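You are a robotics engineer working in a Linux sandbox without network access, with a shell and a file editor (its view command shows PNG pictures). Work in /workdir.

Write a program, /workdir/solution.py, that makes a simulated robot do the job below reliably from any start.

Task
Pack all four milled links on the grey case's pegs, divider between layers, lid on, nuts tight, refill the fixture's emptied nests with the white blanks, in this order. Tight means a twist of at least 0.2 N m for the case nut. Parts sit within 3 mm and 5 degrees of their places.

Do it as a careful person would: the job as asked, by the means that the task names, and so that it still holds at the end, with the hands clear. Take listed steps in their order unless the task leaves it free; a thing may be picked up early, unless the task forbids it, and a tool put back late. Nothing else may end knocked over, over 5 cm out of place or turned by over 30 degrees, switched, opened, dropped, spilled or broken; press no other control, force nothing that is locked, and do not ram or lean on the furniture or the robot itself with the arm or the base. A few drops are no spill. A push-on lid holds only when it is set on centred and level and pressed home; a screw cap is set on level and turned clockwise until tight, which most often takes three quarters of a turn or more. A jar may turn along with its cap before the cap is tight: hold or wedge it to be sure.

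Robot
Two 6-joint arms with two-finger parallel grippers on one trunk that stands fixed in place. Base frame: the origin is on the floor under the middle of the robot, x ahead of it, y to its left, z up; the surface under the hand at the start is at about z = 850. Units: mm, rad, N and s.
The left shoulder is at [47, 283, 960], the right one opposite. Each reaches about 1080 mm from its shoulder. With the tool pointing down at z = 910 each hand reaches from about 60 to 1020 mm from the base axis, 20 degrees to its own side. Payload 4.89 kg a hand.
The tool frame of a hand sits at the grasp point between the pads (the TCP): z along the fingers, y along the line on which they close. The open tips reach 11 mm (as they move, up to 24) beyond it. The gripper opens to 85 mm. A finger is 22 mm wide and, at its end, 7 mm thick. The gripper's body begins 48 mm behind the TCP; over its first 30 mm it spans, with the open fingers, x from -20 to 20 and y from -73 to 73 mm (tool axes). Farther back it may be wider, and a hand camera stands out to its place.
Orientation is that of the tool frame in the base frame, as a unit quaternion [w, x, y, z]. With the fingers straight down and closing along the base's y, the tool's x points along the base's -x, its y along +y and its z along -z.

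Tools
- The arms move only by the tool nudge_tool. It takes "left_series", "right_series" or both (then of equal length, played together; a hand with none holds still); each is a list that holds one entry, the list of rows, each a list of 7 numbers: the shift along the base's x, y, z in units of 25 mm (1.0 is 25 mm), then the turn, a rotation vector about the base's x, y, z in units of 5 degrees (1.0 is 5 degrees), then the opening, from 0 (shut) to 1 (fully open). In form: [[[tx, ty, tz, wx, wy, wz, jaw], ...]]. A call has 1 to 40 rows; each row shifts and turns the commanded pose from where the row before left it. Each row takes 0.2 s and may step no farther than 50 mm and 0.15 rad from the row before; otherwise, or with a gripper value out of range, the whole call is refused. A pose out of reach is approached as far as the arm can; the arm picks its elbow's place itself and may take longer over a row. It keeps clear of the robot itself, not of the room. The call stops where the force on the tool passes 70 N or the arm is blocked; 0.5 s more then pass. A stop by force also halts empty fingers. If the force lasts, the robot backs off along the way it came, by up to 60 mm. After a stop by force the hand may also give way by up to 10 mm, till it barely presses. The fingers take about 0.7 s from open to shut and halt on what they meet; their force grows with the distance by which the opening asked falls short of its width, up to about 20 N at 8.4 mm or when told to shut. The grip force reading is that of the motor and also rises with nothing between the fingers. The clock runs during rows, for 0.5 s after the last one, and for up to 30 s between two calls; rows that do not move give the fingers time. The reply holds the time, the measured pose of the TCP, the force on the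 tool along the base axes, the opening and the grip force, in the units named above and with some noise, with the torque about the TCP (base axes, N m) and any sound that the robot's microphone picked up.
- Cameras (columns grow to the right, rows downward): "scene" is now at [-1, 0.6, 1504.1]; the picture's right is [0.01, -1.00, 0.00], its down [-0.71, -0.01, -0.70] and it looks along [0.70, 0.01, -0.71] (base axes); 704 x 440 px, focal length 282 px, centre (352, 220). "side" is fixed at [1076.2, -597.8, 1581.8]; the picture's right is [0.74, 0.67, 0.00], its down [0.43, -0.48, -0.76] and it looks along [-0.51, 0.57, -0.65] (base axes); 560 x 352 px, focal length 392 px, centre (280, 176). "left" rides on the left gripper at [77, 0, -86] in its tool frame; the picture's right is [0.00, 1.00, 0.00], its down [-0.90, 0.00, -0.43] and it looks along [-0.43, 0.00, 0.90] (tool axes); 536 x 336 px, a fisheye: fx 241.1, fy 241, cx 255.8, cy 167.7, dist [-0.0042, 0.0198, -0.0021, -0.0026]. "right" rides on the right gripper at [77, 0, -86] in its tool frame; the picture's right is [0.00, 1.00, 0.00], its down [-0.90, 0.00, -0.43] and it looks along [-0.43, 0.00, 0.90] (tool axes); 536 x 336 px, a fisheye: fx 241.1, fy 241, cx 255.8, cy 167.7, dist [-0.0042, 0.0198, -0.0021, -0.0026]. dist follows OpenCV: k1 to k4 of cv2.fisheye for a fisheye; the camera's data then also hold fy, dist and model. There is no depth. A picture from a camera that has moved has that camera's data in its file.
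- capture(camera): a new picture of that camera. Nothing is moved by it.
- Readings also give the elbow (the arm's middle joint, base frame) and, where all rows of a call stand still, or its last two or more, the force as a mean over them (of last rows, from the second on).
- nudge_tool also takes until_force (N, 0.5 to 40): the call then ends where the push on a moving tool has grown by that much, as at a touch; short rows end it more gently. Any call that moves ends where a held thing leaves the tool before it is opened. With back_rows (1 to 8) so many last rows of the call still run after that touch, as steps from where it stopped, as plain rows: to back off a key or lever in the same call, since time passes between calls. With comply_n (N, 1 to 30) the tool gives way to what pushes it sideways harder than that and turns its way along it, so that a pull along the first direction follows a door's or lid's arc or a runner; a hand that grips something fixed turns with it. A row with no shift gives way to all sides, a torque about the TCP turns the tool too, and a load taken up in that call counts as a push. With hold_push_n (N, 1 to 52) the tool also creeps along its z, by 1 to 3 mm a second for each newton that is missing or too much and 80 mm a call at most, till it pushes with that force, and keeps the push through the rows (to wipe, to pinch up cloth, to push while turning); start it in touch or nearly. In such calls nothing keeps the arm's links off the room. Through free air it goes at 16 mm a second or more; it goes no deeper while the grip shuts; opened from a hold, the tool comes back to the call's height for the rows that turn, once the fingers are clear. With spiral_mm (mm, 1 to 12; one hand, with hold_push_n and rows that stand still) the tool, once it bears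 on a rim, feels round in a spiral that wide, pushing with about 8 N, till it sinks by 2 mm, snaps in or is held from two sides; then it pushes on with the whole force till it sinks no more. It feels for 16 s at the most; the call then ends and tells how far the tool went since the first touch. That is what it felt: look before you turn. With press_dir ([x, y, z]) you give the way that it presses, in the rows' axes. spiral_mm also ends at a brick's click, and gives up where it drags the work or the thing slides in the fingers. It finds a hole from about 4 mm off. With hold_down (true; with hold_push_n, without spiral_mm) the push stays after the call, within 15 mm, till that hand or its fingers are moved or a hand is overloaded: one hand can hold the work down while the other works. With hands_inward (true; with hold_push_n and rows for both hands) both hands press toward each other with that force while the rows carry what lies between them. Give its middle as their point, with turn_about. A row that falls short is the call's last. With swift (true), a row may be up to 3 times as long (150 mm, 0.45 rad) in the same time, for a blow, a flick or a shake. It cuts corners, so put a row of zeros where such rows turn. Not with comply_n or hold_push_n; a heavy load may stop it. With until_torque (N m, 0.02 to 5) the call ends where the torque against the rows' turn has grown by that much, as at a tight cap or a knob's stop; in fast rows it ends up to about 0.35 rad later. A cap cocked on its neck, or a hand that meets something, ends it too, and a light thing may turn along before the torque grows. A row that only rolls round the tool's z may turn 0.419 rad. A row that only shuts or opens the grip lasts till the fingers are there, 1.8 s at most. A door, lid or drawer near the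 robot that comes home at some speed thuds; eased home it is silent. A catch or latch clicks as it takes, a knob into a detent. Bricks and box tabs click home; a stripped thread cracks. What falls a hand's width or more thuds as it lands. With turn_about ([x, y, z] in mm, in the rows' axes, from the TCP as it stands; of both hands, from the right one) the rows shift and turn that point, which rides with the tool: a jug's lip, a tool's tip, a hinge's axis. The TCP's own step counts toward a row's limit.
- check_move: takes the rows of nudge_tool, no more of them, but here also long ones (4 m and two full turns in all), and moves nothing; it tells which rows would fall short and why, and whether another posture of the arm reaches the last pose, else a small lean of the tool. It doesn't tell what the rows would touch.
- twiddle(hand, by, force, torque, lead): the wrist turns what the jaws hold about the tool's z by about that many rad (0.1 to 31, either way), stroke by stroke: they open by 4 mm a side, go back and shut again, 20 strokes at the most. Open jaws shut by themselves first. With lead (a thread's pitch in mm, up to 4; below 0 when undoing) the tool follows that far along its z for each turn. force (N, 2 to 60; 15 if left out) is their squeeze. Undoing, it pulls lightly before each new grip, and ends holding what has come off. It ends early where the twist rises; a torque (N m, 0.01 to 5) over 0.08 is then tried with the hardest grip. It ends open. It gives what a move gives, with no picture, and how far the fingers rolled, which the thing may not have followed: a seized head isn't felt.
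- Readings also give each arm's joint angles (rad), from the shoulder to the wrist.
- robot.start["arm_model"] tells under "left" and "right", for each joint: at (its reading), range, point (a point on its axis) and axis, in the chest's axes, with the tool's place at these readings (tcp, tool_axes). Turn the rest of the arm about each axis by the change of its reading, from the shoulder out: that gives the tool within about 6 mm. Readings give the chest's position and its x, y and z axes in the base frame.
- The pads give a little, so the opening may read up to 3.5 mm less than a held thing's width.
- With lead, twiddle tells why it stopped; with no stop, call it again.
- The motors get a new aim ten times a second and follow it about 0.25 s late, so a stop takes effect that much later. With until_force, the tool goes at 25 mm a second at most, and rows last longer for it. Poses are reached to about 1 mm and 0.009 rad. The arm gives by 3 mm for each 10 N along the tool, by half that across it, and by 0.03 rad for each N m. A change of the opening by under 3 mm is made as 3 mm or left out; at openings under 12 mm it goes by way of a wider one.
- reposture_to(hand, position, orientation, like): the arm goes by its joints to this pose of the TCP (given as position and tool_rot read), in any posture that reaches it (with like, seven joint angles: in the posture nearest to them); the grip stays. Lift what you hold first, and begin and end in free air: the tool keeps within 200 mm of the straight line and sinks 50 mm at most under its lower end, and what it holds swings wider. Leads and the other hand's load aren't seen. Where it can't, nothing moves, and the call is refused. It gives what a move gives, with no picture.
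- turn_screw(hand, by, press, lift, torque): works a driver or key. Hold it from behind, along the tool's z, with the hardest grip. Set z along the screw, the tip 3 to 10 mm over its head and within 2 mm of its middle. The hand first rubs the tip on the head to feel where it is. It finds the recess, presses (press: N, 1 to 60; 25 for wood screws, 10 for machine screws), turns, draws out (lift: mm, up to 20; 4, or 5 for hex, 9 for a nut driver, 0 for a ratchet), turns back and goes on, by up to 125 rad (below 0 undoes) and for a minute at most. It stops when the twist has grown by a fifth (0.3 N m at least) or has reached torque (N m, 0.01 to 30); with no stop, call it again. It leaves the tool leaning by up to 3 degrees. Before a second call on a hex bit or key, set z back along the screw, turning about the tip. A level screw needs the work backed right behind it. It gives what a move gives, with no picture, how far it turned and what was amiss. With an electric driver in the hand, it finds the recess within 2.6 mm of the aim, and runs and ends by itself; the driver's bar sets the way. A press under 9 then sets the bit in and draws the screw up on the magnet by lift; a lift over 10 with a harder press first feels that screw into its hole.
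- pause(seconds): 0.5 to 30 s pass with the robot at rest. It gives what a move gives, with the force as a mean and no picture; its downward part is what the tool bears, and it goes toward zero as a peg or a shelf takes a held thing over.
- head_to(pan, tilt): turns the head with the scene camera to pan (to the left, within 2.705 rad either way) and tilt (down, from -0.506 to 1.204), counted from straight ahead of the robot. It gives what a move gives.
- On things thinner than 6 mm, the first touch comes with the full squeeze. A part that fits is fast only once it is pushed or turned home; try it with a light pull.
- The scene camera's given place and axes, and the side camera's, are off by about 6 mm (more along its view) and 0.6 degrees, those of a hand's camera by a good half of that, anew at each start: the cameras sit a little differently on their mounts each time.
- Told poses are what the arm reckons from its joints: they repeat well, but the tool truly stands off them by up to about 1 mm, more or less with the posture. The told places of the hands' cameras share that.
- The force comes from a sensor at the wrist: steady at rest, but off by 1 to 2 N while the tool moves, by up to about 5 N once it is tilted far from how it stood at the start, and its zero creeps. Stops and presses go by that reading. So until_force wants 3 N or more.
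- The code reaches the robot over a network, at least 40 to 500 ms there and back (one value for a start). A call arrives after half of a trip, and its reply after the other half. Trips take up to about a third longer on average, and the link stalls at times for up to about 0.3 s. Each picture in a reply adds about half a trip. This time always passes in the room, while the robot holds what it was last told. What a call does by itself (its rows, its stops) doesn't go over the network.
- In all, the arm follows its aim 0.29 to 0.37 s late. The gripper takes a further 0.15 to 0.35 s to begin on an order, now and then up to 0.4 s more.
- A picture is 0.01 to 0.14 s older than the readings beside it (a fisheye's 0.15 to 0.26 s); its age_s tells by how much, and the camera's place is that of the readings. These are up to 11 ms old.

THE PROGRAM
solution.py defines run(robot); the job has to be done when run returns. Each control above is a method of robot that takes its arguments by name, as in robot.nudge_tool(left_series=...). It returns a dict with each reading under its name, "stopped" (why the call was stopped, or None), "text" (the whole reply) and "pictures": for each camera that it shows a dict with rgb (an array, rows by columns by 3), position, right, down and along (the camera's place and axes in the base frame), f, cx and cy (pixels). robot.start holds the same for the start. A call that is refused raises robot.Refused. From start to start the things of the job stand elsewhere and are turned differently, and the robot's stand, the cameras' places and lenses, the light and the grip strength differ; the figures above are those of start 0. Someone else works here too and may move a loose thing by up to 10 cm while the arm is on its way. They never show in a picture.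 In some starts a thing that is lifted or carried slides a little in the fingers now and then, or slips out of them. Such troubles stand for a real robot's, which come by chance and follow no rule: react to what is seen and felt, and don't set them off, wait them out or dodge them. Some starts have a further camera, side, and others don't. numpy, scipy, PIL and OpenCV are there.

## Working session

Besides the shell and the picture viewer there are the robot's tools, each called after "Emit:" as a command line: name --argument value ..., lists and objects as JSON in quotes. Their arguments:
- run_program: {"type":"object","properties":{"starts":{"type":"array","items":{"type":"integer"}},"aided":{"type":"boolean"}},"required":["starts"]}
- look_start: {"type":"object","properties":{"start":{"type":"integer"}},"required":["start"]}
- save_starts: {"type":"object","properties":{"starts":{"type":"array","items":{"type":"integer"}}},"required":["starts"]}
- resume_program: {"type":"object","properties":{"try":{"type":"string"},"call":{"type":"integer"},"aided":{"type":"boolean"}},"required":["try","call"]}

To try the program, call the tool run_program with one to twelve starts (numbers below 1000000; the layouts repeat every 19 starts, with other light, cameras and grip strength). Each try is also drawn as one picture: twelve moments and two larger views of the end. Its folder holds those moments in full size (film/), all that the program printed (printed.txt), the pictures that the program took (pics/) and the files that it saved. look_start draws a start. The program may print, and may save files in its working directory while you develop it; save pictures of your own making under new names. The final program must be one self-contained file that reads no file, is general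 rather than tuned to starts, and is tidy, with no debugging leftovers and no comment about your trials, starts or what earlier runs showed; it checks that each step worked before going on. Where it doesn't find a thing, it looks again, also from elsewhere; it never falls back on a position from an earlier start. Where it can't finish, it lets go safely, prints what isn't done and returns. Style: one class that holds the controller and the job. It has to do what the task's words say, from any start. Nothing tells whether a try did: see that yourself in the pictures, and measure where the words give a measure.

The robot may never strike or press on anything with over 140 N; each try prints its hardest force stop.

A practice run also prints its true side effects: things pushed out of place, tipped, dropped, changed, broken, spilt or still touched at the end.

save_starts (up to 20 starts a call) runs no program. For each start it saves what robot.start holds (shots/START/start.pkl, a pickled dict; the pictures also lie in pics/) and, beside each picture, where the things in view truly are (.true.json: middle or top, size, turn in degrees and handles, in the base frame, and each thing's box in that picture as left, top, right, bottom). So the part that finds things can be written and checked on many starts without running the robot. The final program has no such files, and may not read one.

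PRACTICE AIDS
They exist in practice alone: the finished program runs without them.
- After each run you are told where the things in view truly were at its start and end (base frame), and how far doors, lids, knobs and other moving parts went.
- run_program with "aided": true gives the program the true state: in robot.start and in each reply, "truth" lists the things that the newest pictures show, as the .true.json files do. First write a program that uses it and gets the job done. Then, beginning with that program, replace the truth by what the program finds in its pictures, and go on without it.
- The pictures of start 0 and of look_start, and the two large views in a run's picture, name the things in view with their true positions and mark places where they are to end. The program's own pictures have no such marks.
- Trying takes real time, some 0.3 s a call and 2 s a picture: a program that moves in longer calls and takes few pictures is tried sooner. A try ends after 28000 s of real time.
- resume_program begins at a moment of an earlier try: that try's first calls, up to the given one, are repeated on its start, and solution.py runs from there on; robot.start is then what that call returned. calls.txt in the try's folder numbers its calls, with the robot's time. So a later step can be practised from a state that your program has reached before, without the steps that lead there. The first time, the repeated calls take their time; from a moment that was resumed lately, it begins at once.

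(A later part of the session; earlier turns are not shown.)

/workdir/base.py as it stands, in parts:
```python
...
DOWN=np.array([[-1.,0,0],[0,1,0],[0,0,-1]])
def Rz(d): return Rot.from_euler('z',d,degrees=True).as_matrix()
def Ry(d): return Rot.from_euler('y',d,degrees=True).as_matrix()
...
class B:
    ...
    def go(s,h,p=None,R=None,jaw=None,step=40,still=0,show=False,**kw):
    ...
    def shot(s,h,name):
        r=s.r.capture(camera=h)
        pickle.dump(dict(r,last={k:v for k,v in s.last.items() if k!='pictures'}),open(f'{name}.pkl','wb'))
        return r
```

Emit:
run_program --starts '[0]' --aided true

```text
start 0: the program ran to its end; ended at 46 s after 33 calls; force stops 0; side effects: none; picture: runs/002_start0/film.png
truly, at the start (base frame, mm): milled link middle [806.0, 101.0, 935.0], turned 0.0 degrees; milled link middle [806.0, 457.0, 935.0], turned 0.0 degrees; milled link middle [638.0, -350.0, 862.0], turned -2.0 degrees; milled link middle [706.0, -350.0, 862.0], turned 3.0 degrees; case divider middle [504.0, 128.0, 860.0], turned 97.0 degrees; case lid middle [446.0, -186.0, 861.0], turned -90.0 degrees; case nut middle [454.0, -60.0, 858.0], turned -12.0 degrees; case nut middle [521.0, 12.0, 858.0], turned -14.0 degrees; white blank middle [523.0, 254.0, 858.0], turned -67.0 degrees; white blank middle [458.0, 345.0, 858.0], turned 66.0 degrees; aluminium blank middle [638.0, -180.0, 862.0], turned 2.0 degrees; link case middle [655.0, -25.0, 879.0], turned 0.0 degrees; four-nest fixture middle [816.0, 285.0, 922.0], turned 0.0 degrees; aluminium blank middle [706.0, -177.0, 862.0], turned -3.0 degrees; tray for blanks middle [745.0, -180.0, 861.0], turned 0.0 degrees
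truly, at the end (base frame, mm): milled link middle [806.0, 101.0, 935.0], turned 0.0 degrees; milled link middle [806.0, 457.0, 935.0], turned 0.0 degrees; milled link middle [638.0, -350.0, 862.0], turned -2.0 degrees; milled link middle [706.0, -350.0, 862.0], turned 3.0 degrees; case divider middle [504.0, 128.0, 860.0], turned 97.0 degrees; case lid middle [446.0, -186.0, 861.0], turned -90.0 degrees; case nut middle [454.0, -60.0, 858.0], turned -12.0 degrees; case nut middle [521.0, 12.0, 858.0], turned -14.0 degrees; white blank middle [523.0, 254.0, 858.0], turned -67.0 degrees; white blank middle [458.0, 345.0, 858.0], turned 66.0 degrees; aluminium blank middle [865.0, 457.0, 935.0], turned 0.0 degrees; four-nest fixture middle [816.0, 285.0, 922.0], turned 0.0 degrees; vise screw middle [899.0, 258.0, 883.0], turned to 0.0 degrees (shut 0.0, open 1080.0); sliding jaw middle [965.0, 257.0, 914.0], slid to 0.1 (shut -1.0, open 12.0); aluminium blank middle [638.0, -180.0, 862.0], turned 2.0 degrees; aluminium blank middle [865.0, 101.0, 935.0], turned 0.0 degrees
truly, parts that move: vise screw turns from 0 (shut) to 1080 (open) degrees: 0 at the start, 0 to 0 on the way, 0 at the end; sliding jaw slides from -1 (shut) to 12 (open) mm: 0.1 at the start, 0.1 to 0.1 on the way, 0.1 at the end
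[-0.01, -0.02, 0.0]
left_gripper_width: 85.3
left_grasp_force: 0.1
left_joint angles: [0.098, -0.072, 0.0, 1.573, 1.501, 1.569, 0.098]
left_elbow: [29.0, 415.8, 1384.1]
right_position: [640.3, -25.0, 1039.9]
right_tool_rot: [0.002, 0.0, 1.0, 0.001]
right_wrist_force: [0.8, -0.4, -0.2]
right_mean force: [0.62, -0.06, -0.14]
right_torque: [0.05, 0.1, 0.0]
right_gripper_width: 85.3
right_grasp_force: 0.0
right_joint angles: [0.405, 0.489, 0.0, 1.218, 1.71, 1.571, 0.405]
right_elbow: [240.9, -335.0, 1334.9]
right joints allow a turn about the tool's z of: [2.618, -3.316]
chest position: [0.1, 0.2, 960.0]
chest axes: [[1.0, 0.0, -0.0001], [0.0, 1.0, 0.0], [0.0001, 0.0, 1.0]]
head pan, tilt: [0.007, 0.794]
taken ['stopped', 'text', 'taken', 'truth', 'pictures']
right go [660. -25. 950.] -> [660.4, -25.1, 950.0] [0.3, -0.4, 0.2] 85.3 0.1 None []
right go [655. -25. 950.] -> [655.2, -24.9, 949.9] [0.2, -0.5, -0.3] 85.3 0.0 None []
right go [ 655.  -25. 1000.] -> [655.2, -25.3, 1000.3] [0.0, -0.4, -0.6] 85.3 0.1 None []
right go [ 680. -350. 1000.] -> [680.9, -350.2, 1000.3] [0.4, 0.5, -0.4] 85.3 0.0 None []
right go [ 670. -350.  910.] -> [670.6, -350.0, 910.2] [0.3, -0.8, -0.3] 85.3 0.1 None []
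right go [ 670. -350. 1000.] -> [670.4, -350.2, 1000.1] [0.2, -0.2, -0.7] 85.3 0.1 None []
right go [ 470. -186.  930.] -> [470.0, -186.4, 930.2] [0.9, -0.7, -0.2] 85.3 0.1 None []
right go [454. -60. 890.] -> [454.2, -60.4, 890.5] [0.4, -0.8, 0.1] 85.3 0.0 None []
right go [ 450. -250. 1100.] -> [450.3, -251.1, 1099.4] [0.3, 0.0, 0.1] 85.3 0.0 None []
left go [520. 128. 920.] -> [519.6, 128.0, 919.4] [0.3, -0.3, -0.8] 85.3 0.0 None []
left go [ 520.  128. 1050.] -> [519.6, 128.1, 1049.7] [-0.2, -0.4, -0.8] 85.3 0.2 None []
left go [ 830.  101. 1050.] -> [830.1, 101.3, 1049.7] [0.5, -0.1, -0.7] 85.3 0.0 None []
left go [830. 101. 985.] -> [829.9, 101.4, 984.2] [0.2, -0.2, -0.6] 85.3 0.0 None []
left go [806. 101. 985.] -> [805.9, 101.2, 984.6] [0.1, -0.1, -0.9] 85.3 0.1 None []
left go [ 800.  280. 1100.] -> [800.5, 279.2, 1100.2] [-0.1, 0.0, -1.1] 85.3 0.0 None []
left go [ 830.  457. 1050.] -> [821.5, 395.7, 1066.3] [0.2, -0.2, -1.0] 85.3 0.0 stopped in row 6 (left hand): the arm was blocked (forearm on something outside); the commanded pose is now the measured one []
left go [830. 457. 985.] -> [821.2, 396.9, 1042.0] [0.3, -0.2, -0.6] 85.3 0.0 stopped in row 4 (left hand): the arm was blocked (forearm on something outside); the commanded pose is now the measured one []
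```

View /workdir/runs/002_start0/film.png

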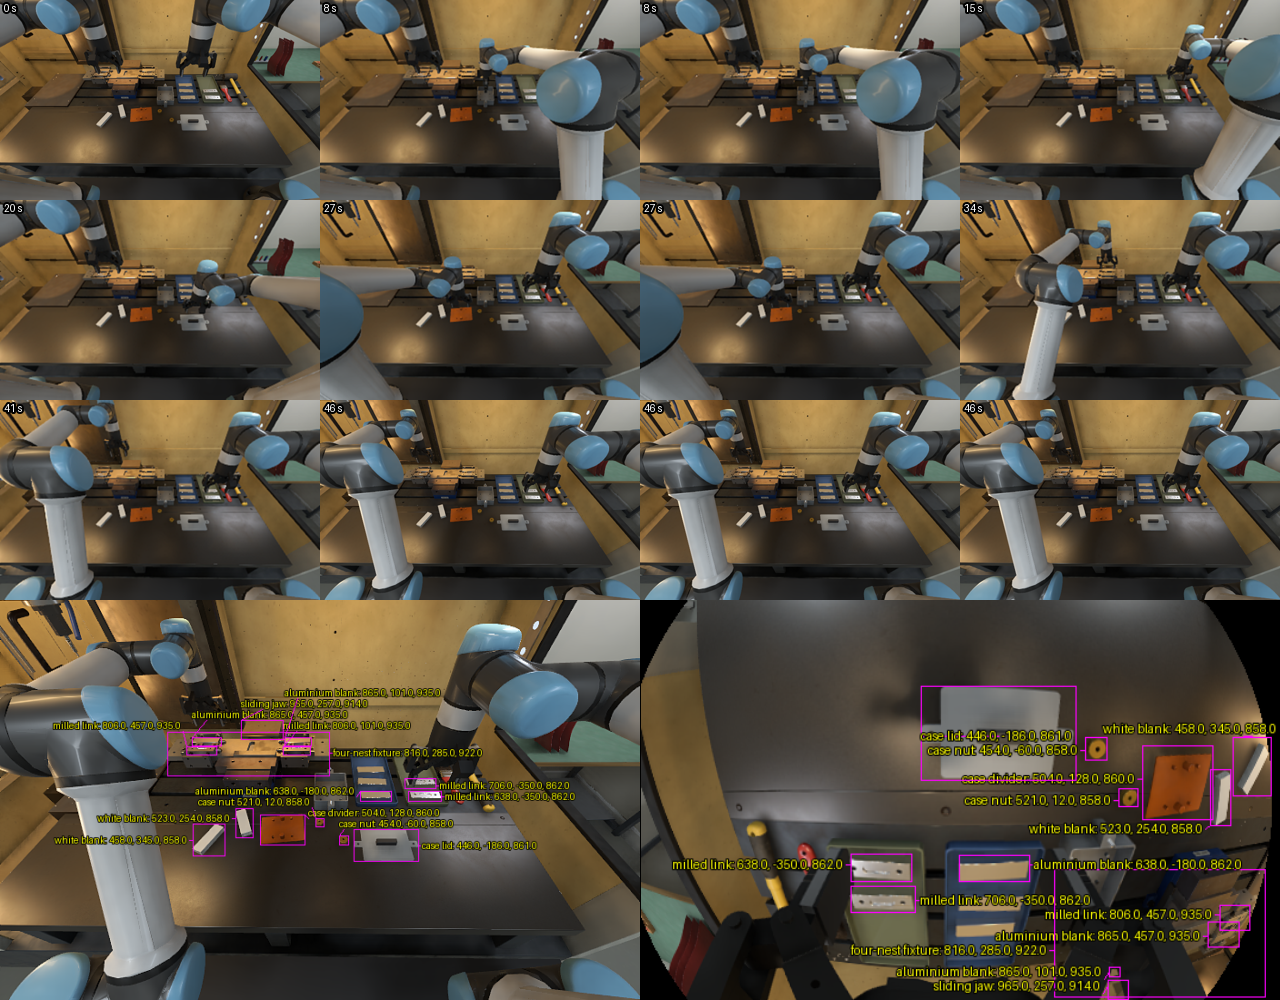

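```bash
cd /workdir; ls runs/002_start0 runs/002_start0/*/; cat runs/002_start0/calls.txt | head -8; head -20 runs/002_start0/printed.txt
```

```text
runs/002_start0:
calls.txt
case_hi.pkl
case_lo.pkl
case_lo90.pkl
div.pkl
film
film.png
fix.pkl
fixL_hi.pkl
fixL_lo.pkl
fixR_hi.pkl
fixR_lo.pkl
fixR_lo90.pkl
lid.pkl
nut.pkl
pics
printed.txt
scene.pkl
solution.py
tray_hi.pkl
tray_lo.pkl

runs/002_start0/film/:
00_0s.png
01_8s.png
02_8s.png
03_15s.png
04_20s.png
05_27s.png
06_27s.png
07_34s.png
08_41s.png
09_46s.png
10_46s.png
11_46s.png

runs/002_start0/pics/:
000_left.json
000_left.png
000_right.json
000_right.png
000_scene.json
000_scene.png
000_side.json
000_side.png
002_right.json
002_right.png
004_right.json
004_right.png
007_right.json
007_right.png
011_right.json
011_right.png
013_right.json
013_right.png
017_right.json
017_right.png
019_right.json
019_right.png
023_left.json
023_left.png
026_left.json
026_left.png
029_left.json
029_left.png
031_left.json
031_left.png
034_left.json
034_left.png
036_left.json
036_left.png
038_left.json
038_left.png
039_scene.json
039_scene.png
1 2.5 s nudge_tool
2 2.6 s capture
3 4.4 s nudge_tool
4 4.4 s capture
5 8.0 s nudge_tool
6 8.1 s capture
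7 11.7 s nudge_tool
8 14.6 s nudge_tool
right go [ 640.  -25. 1040.] -> [640.3, -25.0, 1039.9] [0.8, -0.4, -0.2] 85.3 0.0 None []
t: 2.5
left_position: [505.9, 241.4, 1168.9]
left_tool_rot: [0.0, 0.0, 1.0, -0.001]
left_wrist_force: [-0.2, 0.1, -0.1]
left_mean force: [-0.24, 0.09, -0.33]
left_torque: [-0.01, -0.02, 0.0]
left_gripper_width: 85.3
left_grasp_force: 0.1
left_joint angles: [0.098, -0.072, 0.0, 1.573, 1.501, 1.569, 0.098]
left_elbow: [29.0, 415.8, 1384.1]
right_position: [640.3, -25.0, 1039.9]
right_tool_rot: [0.002, 0.0, 1.0, 0.001]
right_wrist_force: [0.8, -0.4, -0.2]
right_mean force: [0.62, -0.06, -0.14]
right_torque: [0.05, 0.1, 0.0]
right_gripper_width: 85.3
right_grasp_force: 0.0
right_joint angles: [0.405, 0.489, 0.0, 1.218, 1.71, 1.571, 0.405]
right_elbow: [240.9, -335.0, 1334.9]
```

```bash
cd /workdir; cat > mont.py <<'E'
import sys,cv2,numpy as np,pickle
def load(f):
    if f.endswith('.pkl'):
        d=pickle.load(open(f,'rb')); return list(d['pictures'].values())[0]['rgb'][:,:,::-1].copy()
    return cv2.imread(f)
def mont(out,files,cols=2,scale=1.8):
    ims=[load(f) if isinstance(f,str) else f for f in files]
    H=max(i.shape[0] for i in ims);W=max(i.shape[1] for i in ims)
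    res=[]
    for f,i in zip(files,ims):
        c=np.zeros((H,W,3),np.uint8); c[:i.shape[0],:i.shape[1]]=i
        c=cv2.resize(c,None,fx=scale,fy=scale,interpolation=cv2.INTER_CUBIC)
        if isinstance(f,str): cv2.putText(c,f.split('/')[-1],(5,15),0,0.5,(0,255,255),1)
        res.append(c)
    while len(res)%cols: res.append(res[0]*0)
    cv2.imwrite(out,np.vstack([np.hstack(res[r:r+cols]) for r in range(0,len(res),cols)]))
if __name__=='__main__':
    mont(sys.argv[1],sys.argv[4:],int(sys.argv[2]),float(sys.argv[3]))
E
R=runs/002_start0; python3 mont.py v/a.png 2 1.8 $R/case_hi.pkl $R/case_lo.pkl $R/case_lo90.pkl $R/tray_lo.pkl;  python3 mont.py v/b.png 2 1.8 $R/lid.pkl $R/nut.pkl $R/div.pkl $R/fix.pkl; python3 mont.py v/c.png 2 1.8 $R/fixR_hi.pkl $R/fixR_lo.pkl $R/fixR_lo90.pkl $R/fixL_lo.pkl
```

```text
(no output)
```

View /workdir/v/a.png

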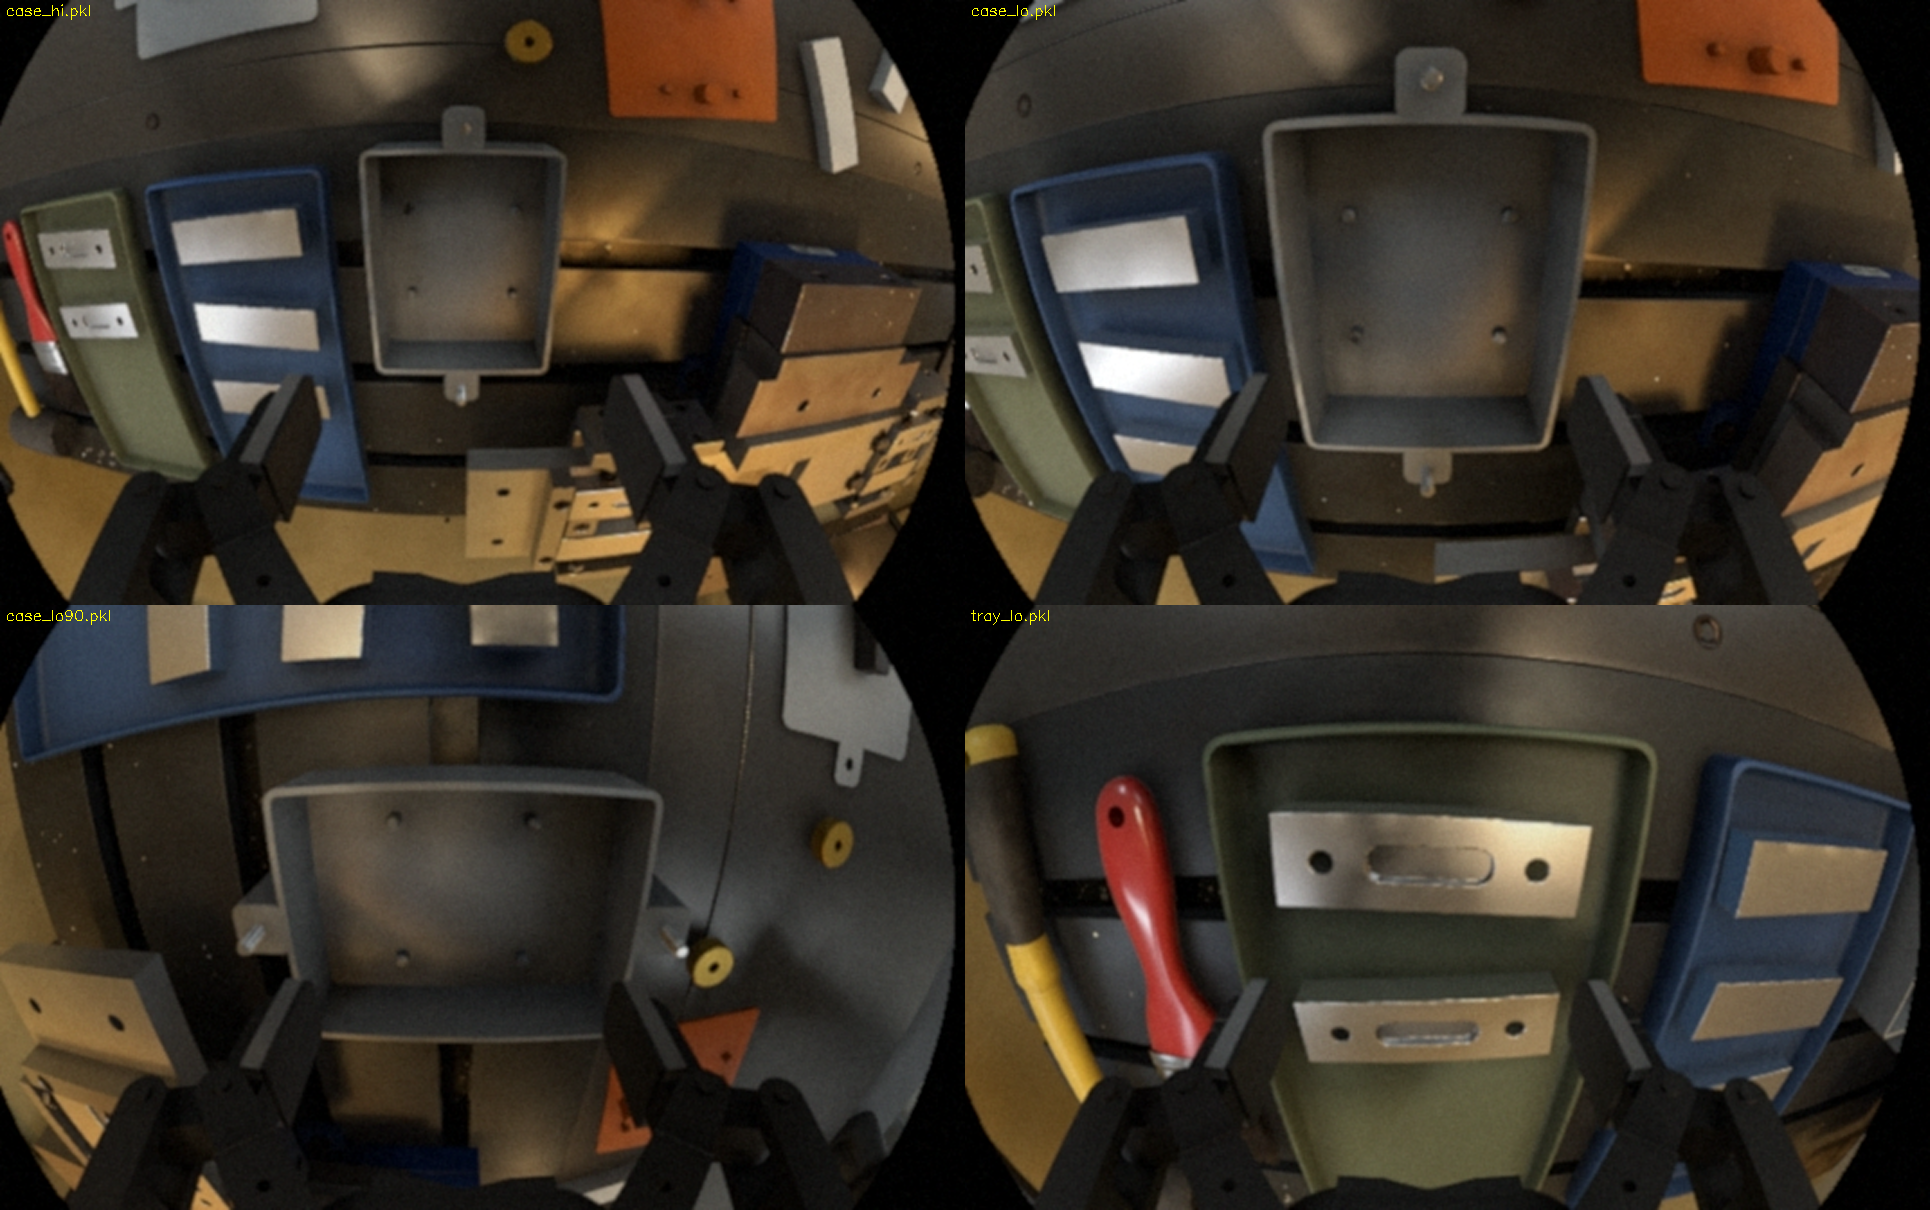

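View /workdir/v/b.png

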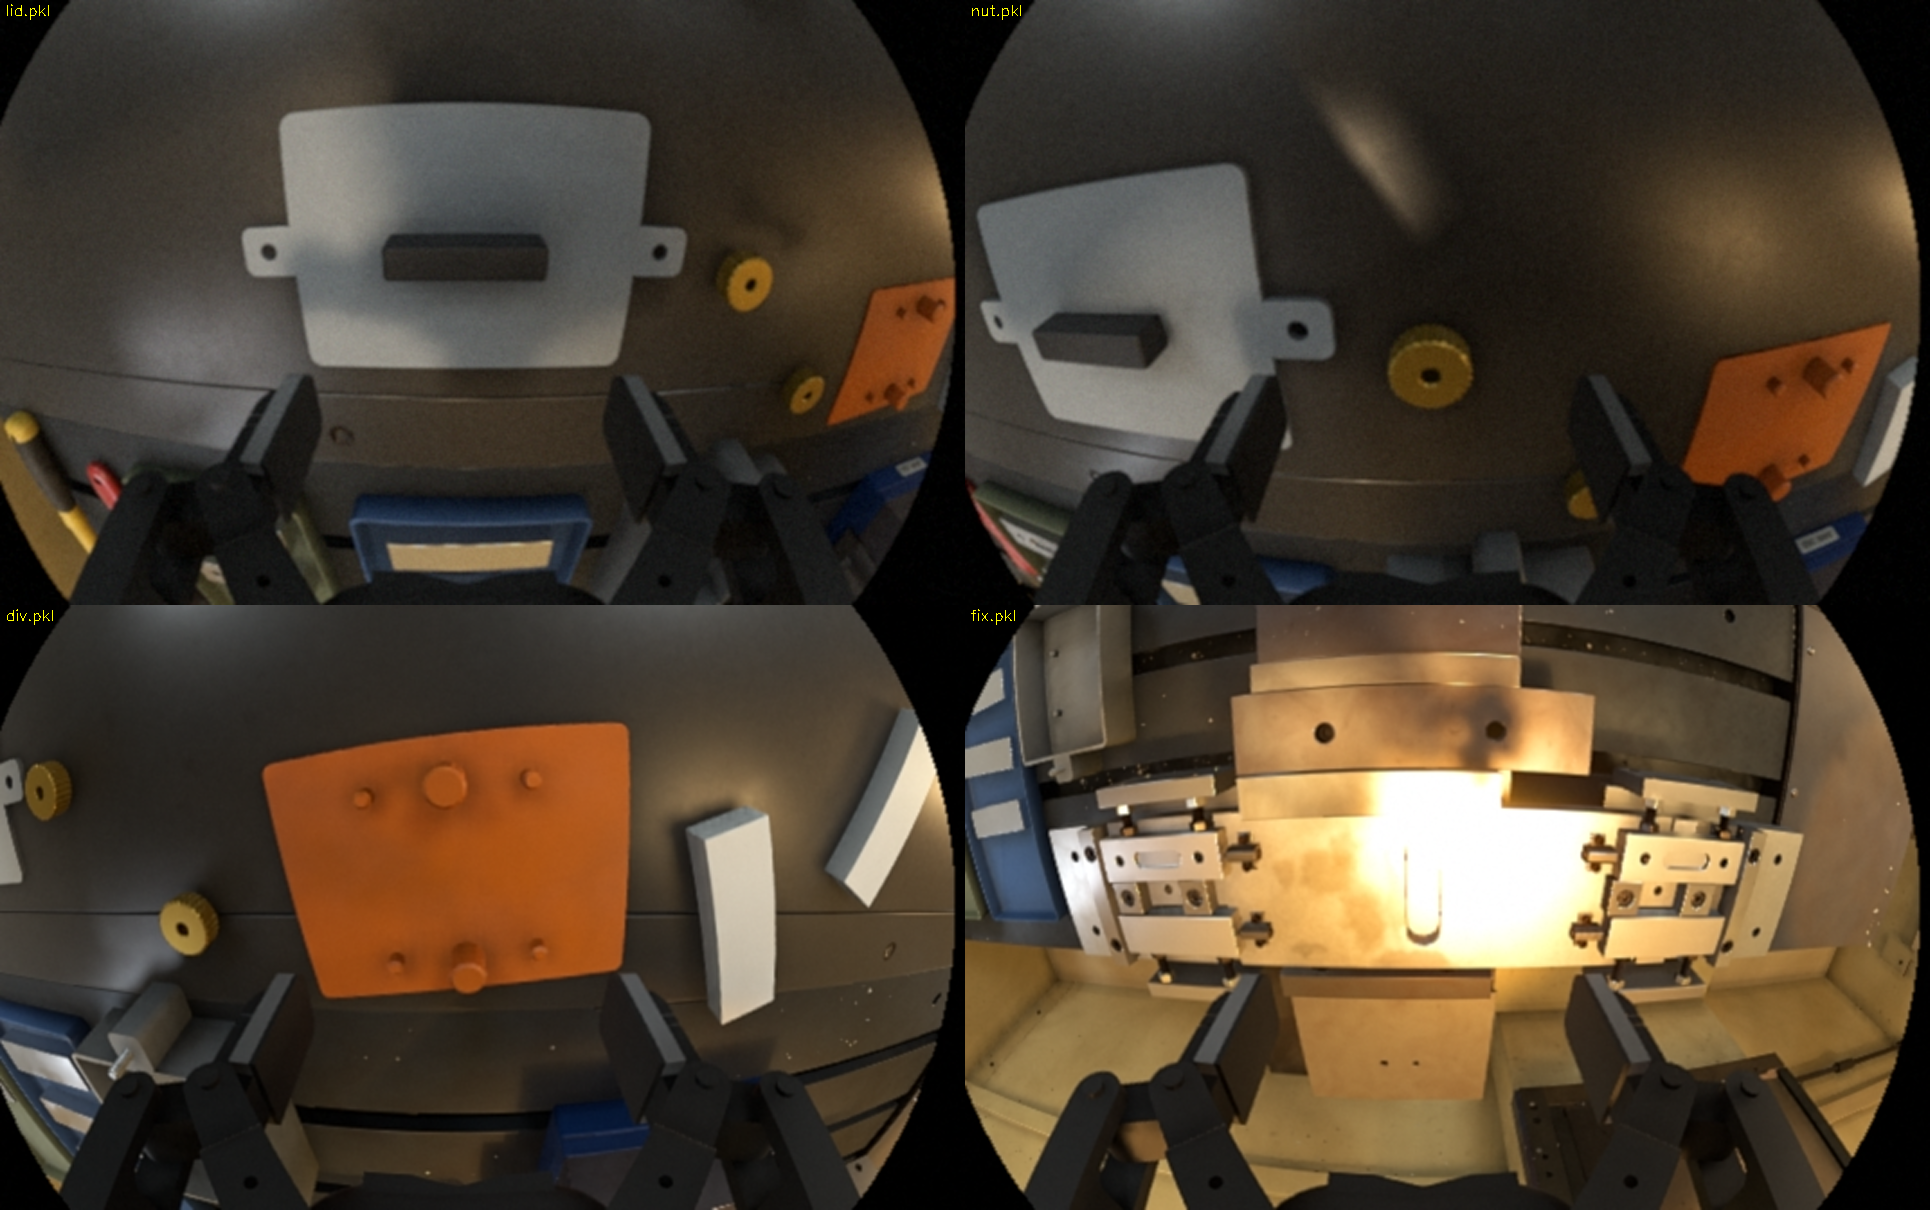

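View /workdir/v/c.png

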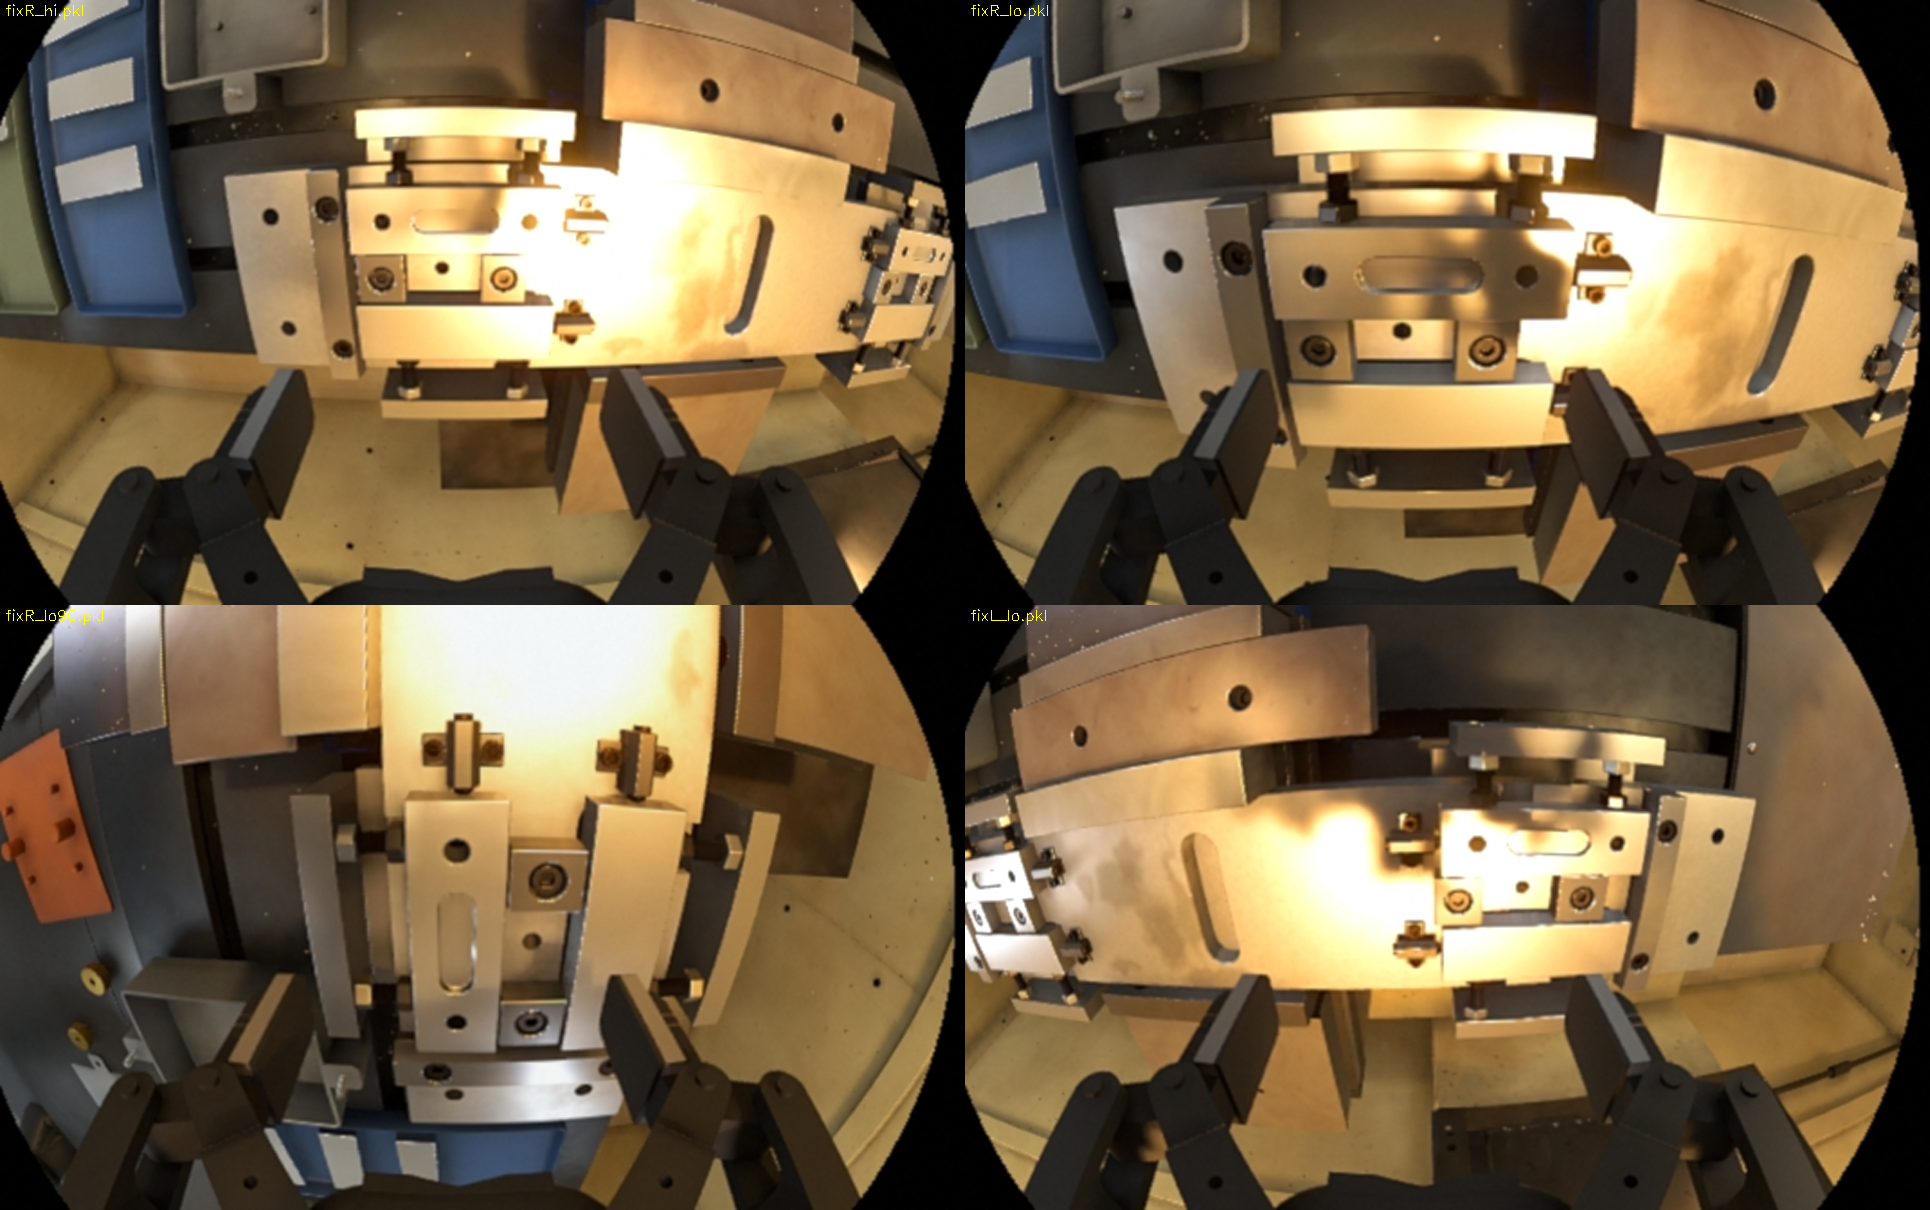

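```bash
cd /workdir; cat base.py > solution.py; cat >> solution.py <<'E'
def run(robot):
    b=B(robot)
    b.go('right',[400,-350,1100],DOWN)
    b.go('left',[480,60,950],DOWN)
    r=robot.head_to(pan=0.7,tilt=0.3); b.shot('scene','s1')
    r=robot.head_to(pan=-0.7,tilt=0.3); b.shot('scene','s2')
    r=robot.head_to(pan=0,tilt=0.1); b.shot('scene','s3')
    b.go('left',[550,200,1150],DOWN)
    b.go('left',[550,250,1150],Rz(90)@Ry(-50)@DOWN,still=2); b.shot('left','l1')
    b.go('left',[720,250,1150],Rz(90)@Ry(-50)@DOWN,still=2); b.shot('left','l2')
    b.go('left',[500,300,1150],Rz(50)@Ry(-50)@DOWN,still=2); b.shot('left','l3')
    b.go('left',[550,200,1150],DOWN)
E
python3 - <<'E'
import pickle
for s in range(19):
    st=pickle.load(open(f'/workdir/shots/{s}/start.pkl','rb'))
    print(s,[(c,p['f'],p['cx'],p['cy'],p['rgb'].shape[:2], p.get('dist')) for c,p in st['pictures'].items() if c in('left','scene')], st['pictures']['right']['f'])
E
```

```text
0 [('scene', 282.4, 352.0, 220.0, (440, 704), None), ('left', 241.1, 255.8, 167.7, (336, 536), array([-0.0042,  0.0198, -0.0021, -0.0026]))] 241.1
1 [('scene', 319.7, 352.0, 220.0, (440, 704), None), ('left', 241.1, 255.8, 167.7, (336, 536), array([-0.0042,  0.0198, -0.0021, -0.0026]))] 241.1
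2 [('scene', 267.7, 352.0, 220.0, (440, 704), None), ('left', 241.1, 255.8, 167.7, (336, 536), array([-0.0042,  0.0198, -0.0021, -0.0026]))] 241.1
3 [('scene', 281.2, 352.0, 220.0, (440, 704), None), ('left', 241.1, 255.8, 167.7, (336, 536), array([-0.0042,  0.0198, -0.0021, -0.0026]))] 241.1
4 [('scene', 264.1, 352.0, 220.0, (440, 704), None), ('left', 241.1, 255.8, 167.7, (336, 536), array([-0.0042,  0.0198, -0.0021, -0.0026]))] 241.1
5 [('scene', 275.9, 352.0, 220.0, (440, 704), None), ('left', 241.1, 255.8, 167.7, (336, 536), array([-0.0042,  0.0198, -0.0021, -0.0026]))] 241.1
6 [('scene', 305.6, 352.0, 220.0, (440, 704), None), ('left', 241.1, 255.8, 167.7, (336, 536), array([-0.0042,  0.0198, -0.0021, -0.0026]))] 241.1
7 [('scene', 359.3, 352.0, 220.0, (440, 704), None), ('left', 241.1, 255.8, 167.7, (336, 536), array([-0.0042,  0.0198, -0.0021, -0.0026]))] 241.1
8 [('scene', 319.4, 352.0, 220.0, (440, 704), None), ('left', 241.1, 255.8, 167.7, (336, 536), array([-0.0042,  0.0198, -0.0021, -0.0026]))] 241.1
9 [('scene', 283.0, 352.0, 220.0, (440, 704), None), ('left', 241.1, 255.8, 167.7, (336, 536), array([-0.0042,  0.0198, -0.0021, -0.0026]))] 241.1
10 [('scene', 266.1, 352.0, 220.0, (440, 704), None), ('left', 241.1, 255.8, 167.7, (336, 536), array([-0.0042,  0.0198, -0.0021, -0.0026]))] 241.1
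11 [('scene', 361.9, 352.0, 220.0, (440, 704), None), ('left', 241.1, 255.8, 167.7, (336, 536), array([-0.0042,  0.0198, -0.0021, -0.0026]))] 241.1
12 [('scene', 331.0, 352.0, 220.0, (440, 704), None), ('left', 241.1, 255.8, 167.7, (336, 536), array([-0.0042,  0.0198, -0.0021, -0.0026]))] 241.1
13 [('scene', 291.3, 352.0, 220.0, (440, 704), None), ('left', 241.1, 255.8, 167.7, (336, 536), array([-0.0042,  0.0198, -0.0021, -0.0026]))] 241.1
14 [('scene', 293.4, 352.0, 220.0, (440, 704), None), ('left', 241.1, 255.8, 167.7, (336, 536), array([-0.0042,  0.0198, -0.0021, -0.0026]))] 241.1
15 [('scene', 337.7, 352.0, 220.0, (440, 704), None), ('left', 241.1, 255.8, 167.7, (336, 536), array([-0.0042,  0.0198, -0.0021, -0.0026]))] 241.1
16 [('scene', 312.3, 352.0, 220.0, (440, 704), None), ('left', 241.1, 255.8, 167.7, (336, 536), array([-0.0042,  0.0198, -0.0021, -0.0026]))] 241.1
17 [('scene', 310.9, 352.0, 220.0, (440, 704), None), ('left', 241.1, 255.8, 167.7, (336, 536), array([-0.0042,  0.0198, -0.0021, -0.0026]))] 241.1
18 [('scene', 337.8, 352.0, 220.0, (440, 704), None), ('left', 241.1, 255.8, 167.7, (336, 536), array([-0.0042,  0.0198, -0.0021, -0.0026]))] 241.1
```

Emit:
run_program --starts '[0]' --aided true

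```text
start 0: the program ran to its end; ended at 23 s after 16 calls; force stops 0; side effects: none; picture: runs/003_start0/film.png
truly, at the start (base frame, mm): milled link middle [806.0, 101.0, 935.0], turned 0.0 degrees; milled link middle [806.0, 457.0, 935.0], turned 0.0 degrees; milled link middle [638.0, -350.0, 862.0], turned -2.0 degrees; milled link middle [706.0, -350.0, 862.0], turned 3.0 degrees; case divider middle [504.0, 128.0, 860.0], turned 97.0 degrees; case lid middle [446.0, -186.0, 861.0], turned -90.0 degrees; case nut middle [454.0, -60.0, 858.0], turned -12.0 degrees; case nut middle [521.0, 12.0, 858.0], turned -14.0 degrees; white blank middle [523.0, 254.0, 858.0], turned -67.0 degrees; white blank middle [458.0, 345.0, 858.0], turned 66.0 degrees; aluminium blank middle [638.0, -180.0, 862.0], turned 2.0 degrees; link case middle [655.0, -25.0, 879.0], turned 0.0 degrees; four-nest fixture middle [816.0, 285.0, 922.0], turned 0.0 degrees; aluminium blank middle [706.0, -177.0, 862.0], turned -3.0 degrees; tray for blanks middle [745.0, -180.0, 861.0], turned 0.0 degrees
truly, at the end (base frame, mm): milled link middle [806.0, 101.0, 935.0], turned 0.0 degrees; milled link middle [806.0, 457.0, 935.0], turned 0.0 degrees; milled link middle [638.0, -350.0, 862.0], turned -2.0 degrees; milled link middle [706.0, -350.0, 862.0], turned 3.0 degrees; case divider middle [504.0, 128.0, 860.0], turned 97.0 degrees; case lid middle [446.0, -186.0, 861.0], turned -90.0 degrees; case nut middle [454.0, -60.0, 858.0], turned -12.0 degrees; case nut middle [521.0, 12.0, 858.0], turned -14.0 degrees; white blank middle [523.0, 254.0, 858.0], turned -67.0 degrees; white blank middle [458.0, 345.0, 858.0], turned 66.0 degrees; four-nest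 fixture middle [816.0, 285.0, 922.0], turned 0.0 degrees; aluminium blank middle [638.0, -180.0, 862.0], turned 2.0 degrees; link case middle [655.0, -25.0, 879.0], turned 0.0 degrees; aluminium blank middle [865.0, 101.0, 935.0], turned 0.0 degrees; chip brush middle [720.0, -465.0, 858.0], turned 0.0 degrees; tray for milled parts middle [745.0, -350.0, 861.0], turned 0.0 degrees
truly, parts that move: vise screw turns from 0 (shut) to 1080 (open) degrees: 0 at the start, 0 to 0 on the way, 0 at the end; sliding jaw slides from -1 (shut) to 12 (open) mm: 0.1 at the start, 0.1 to 0.1 on the way, 0.1 at the end; spindle guard turns from 0 (shut) to 100 (open) degrees: 0 at the start, 0 to 0 on the way, 0 at the end
right go [ 400. -350. 1100.] -> [399.6, -349.9, 1100.1] [-0.3, -0.2, 0.2] 85.3 0.0 None []
left go [480.  60. 950.] -> [479.8, 59.8, 949.3] [1.0, 0.2, -0.8] 85.3 0.0 None []
left go [ 550.  200. 1150.] -> [549.6, 200.2, 1150.0] [0.3, 0.1, -0.5] 85.3 0.0 None []
left go [ 550.  250. 1150.] -> [550.0, 249.3, 1150.1] [-0.2, 1.7, 0.6] 85.3 0.1 None []
left go [ 720.  250. 1150.] -> [719.7, 249.2, 1149.5] [-0.2, 2.1, 0.3] 85.3 0.0 None []
left go [ 500.  300. 1150.] -> [499.8, 299.1, 1149.7] [0.4, 3.3, -0.1] 85.3 0.1 None []
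left go [ 550.  200. 1150.] -> [550.3, 199.2, 1149.7] [-0.1, 0.1, 0.0] 85.3 0.0 None []
```

```bash
cd /workdir; R=runs/003_start0; python3 mont.py v/a.png 2 1.3 $R/s1.pkl $R/s3.pkl $R/s2.pkl $R/l1.pkl $R/l2.pkl $R/l3.pkl
```

```text
(no output)
```

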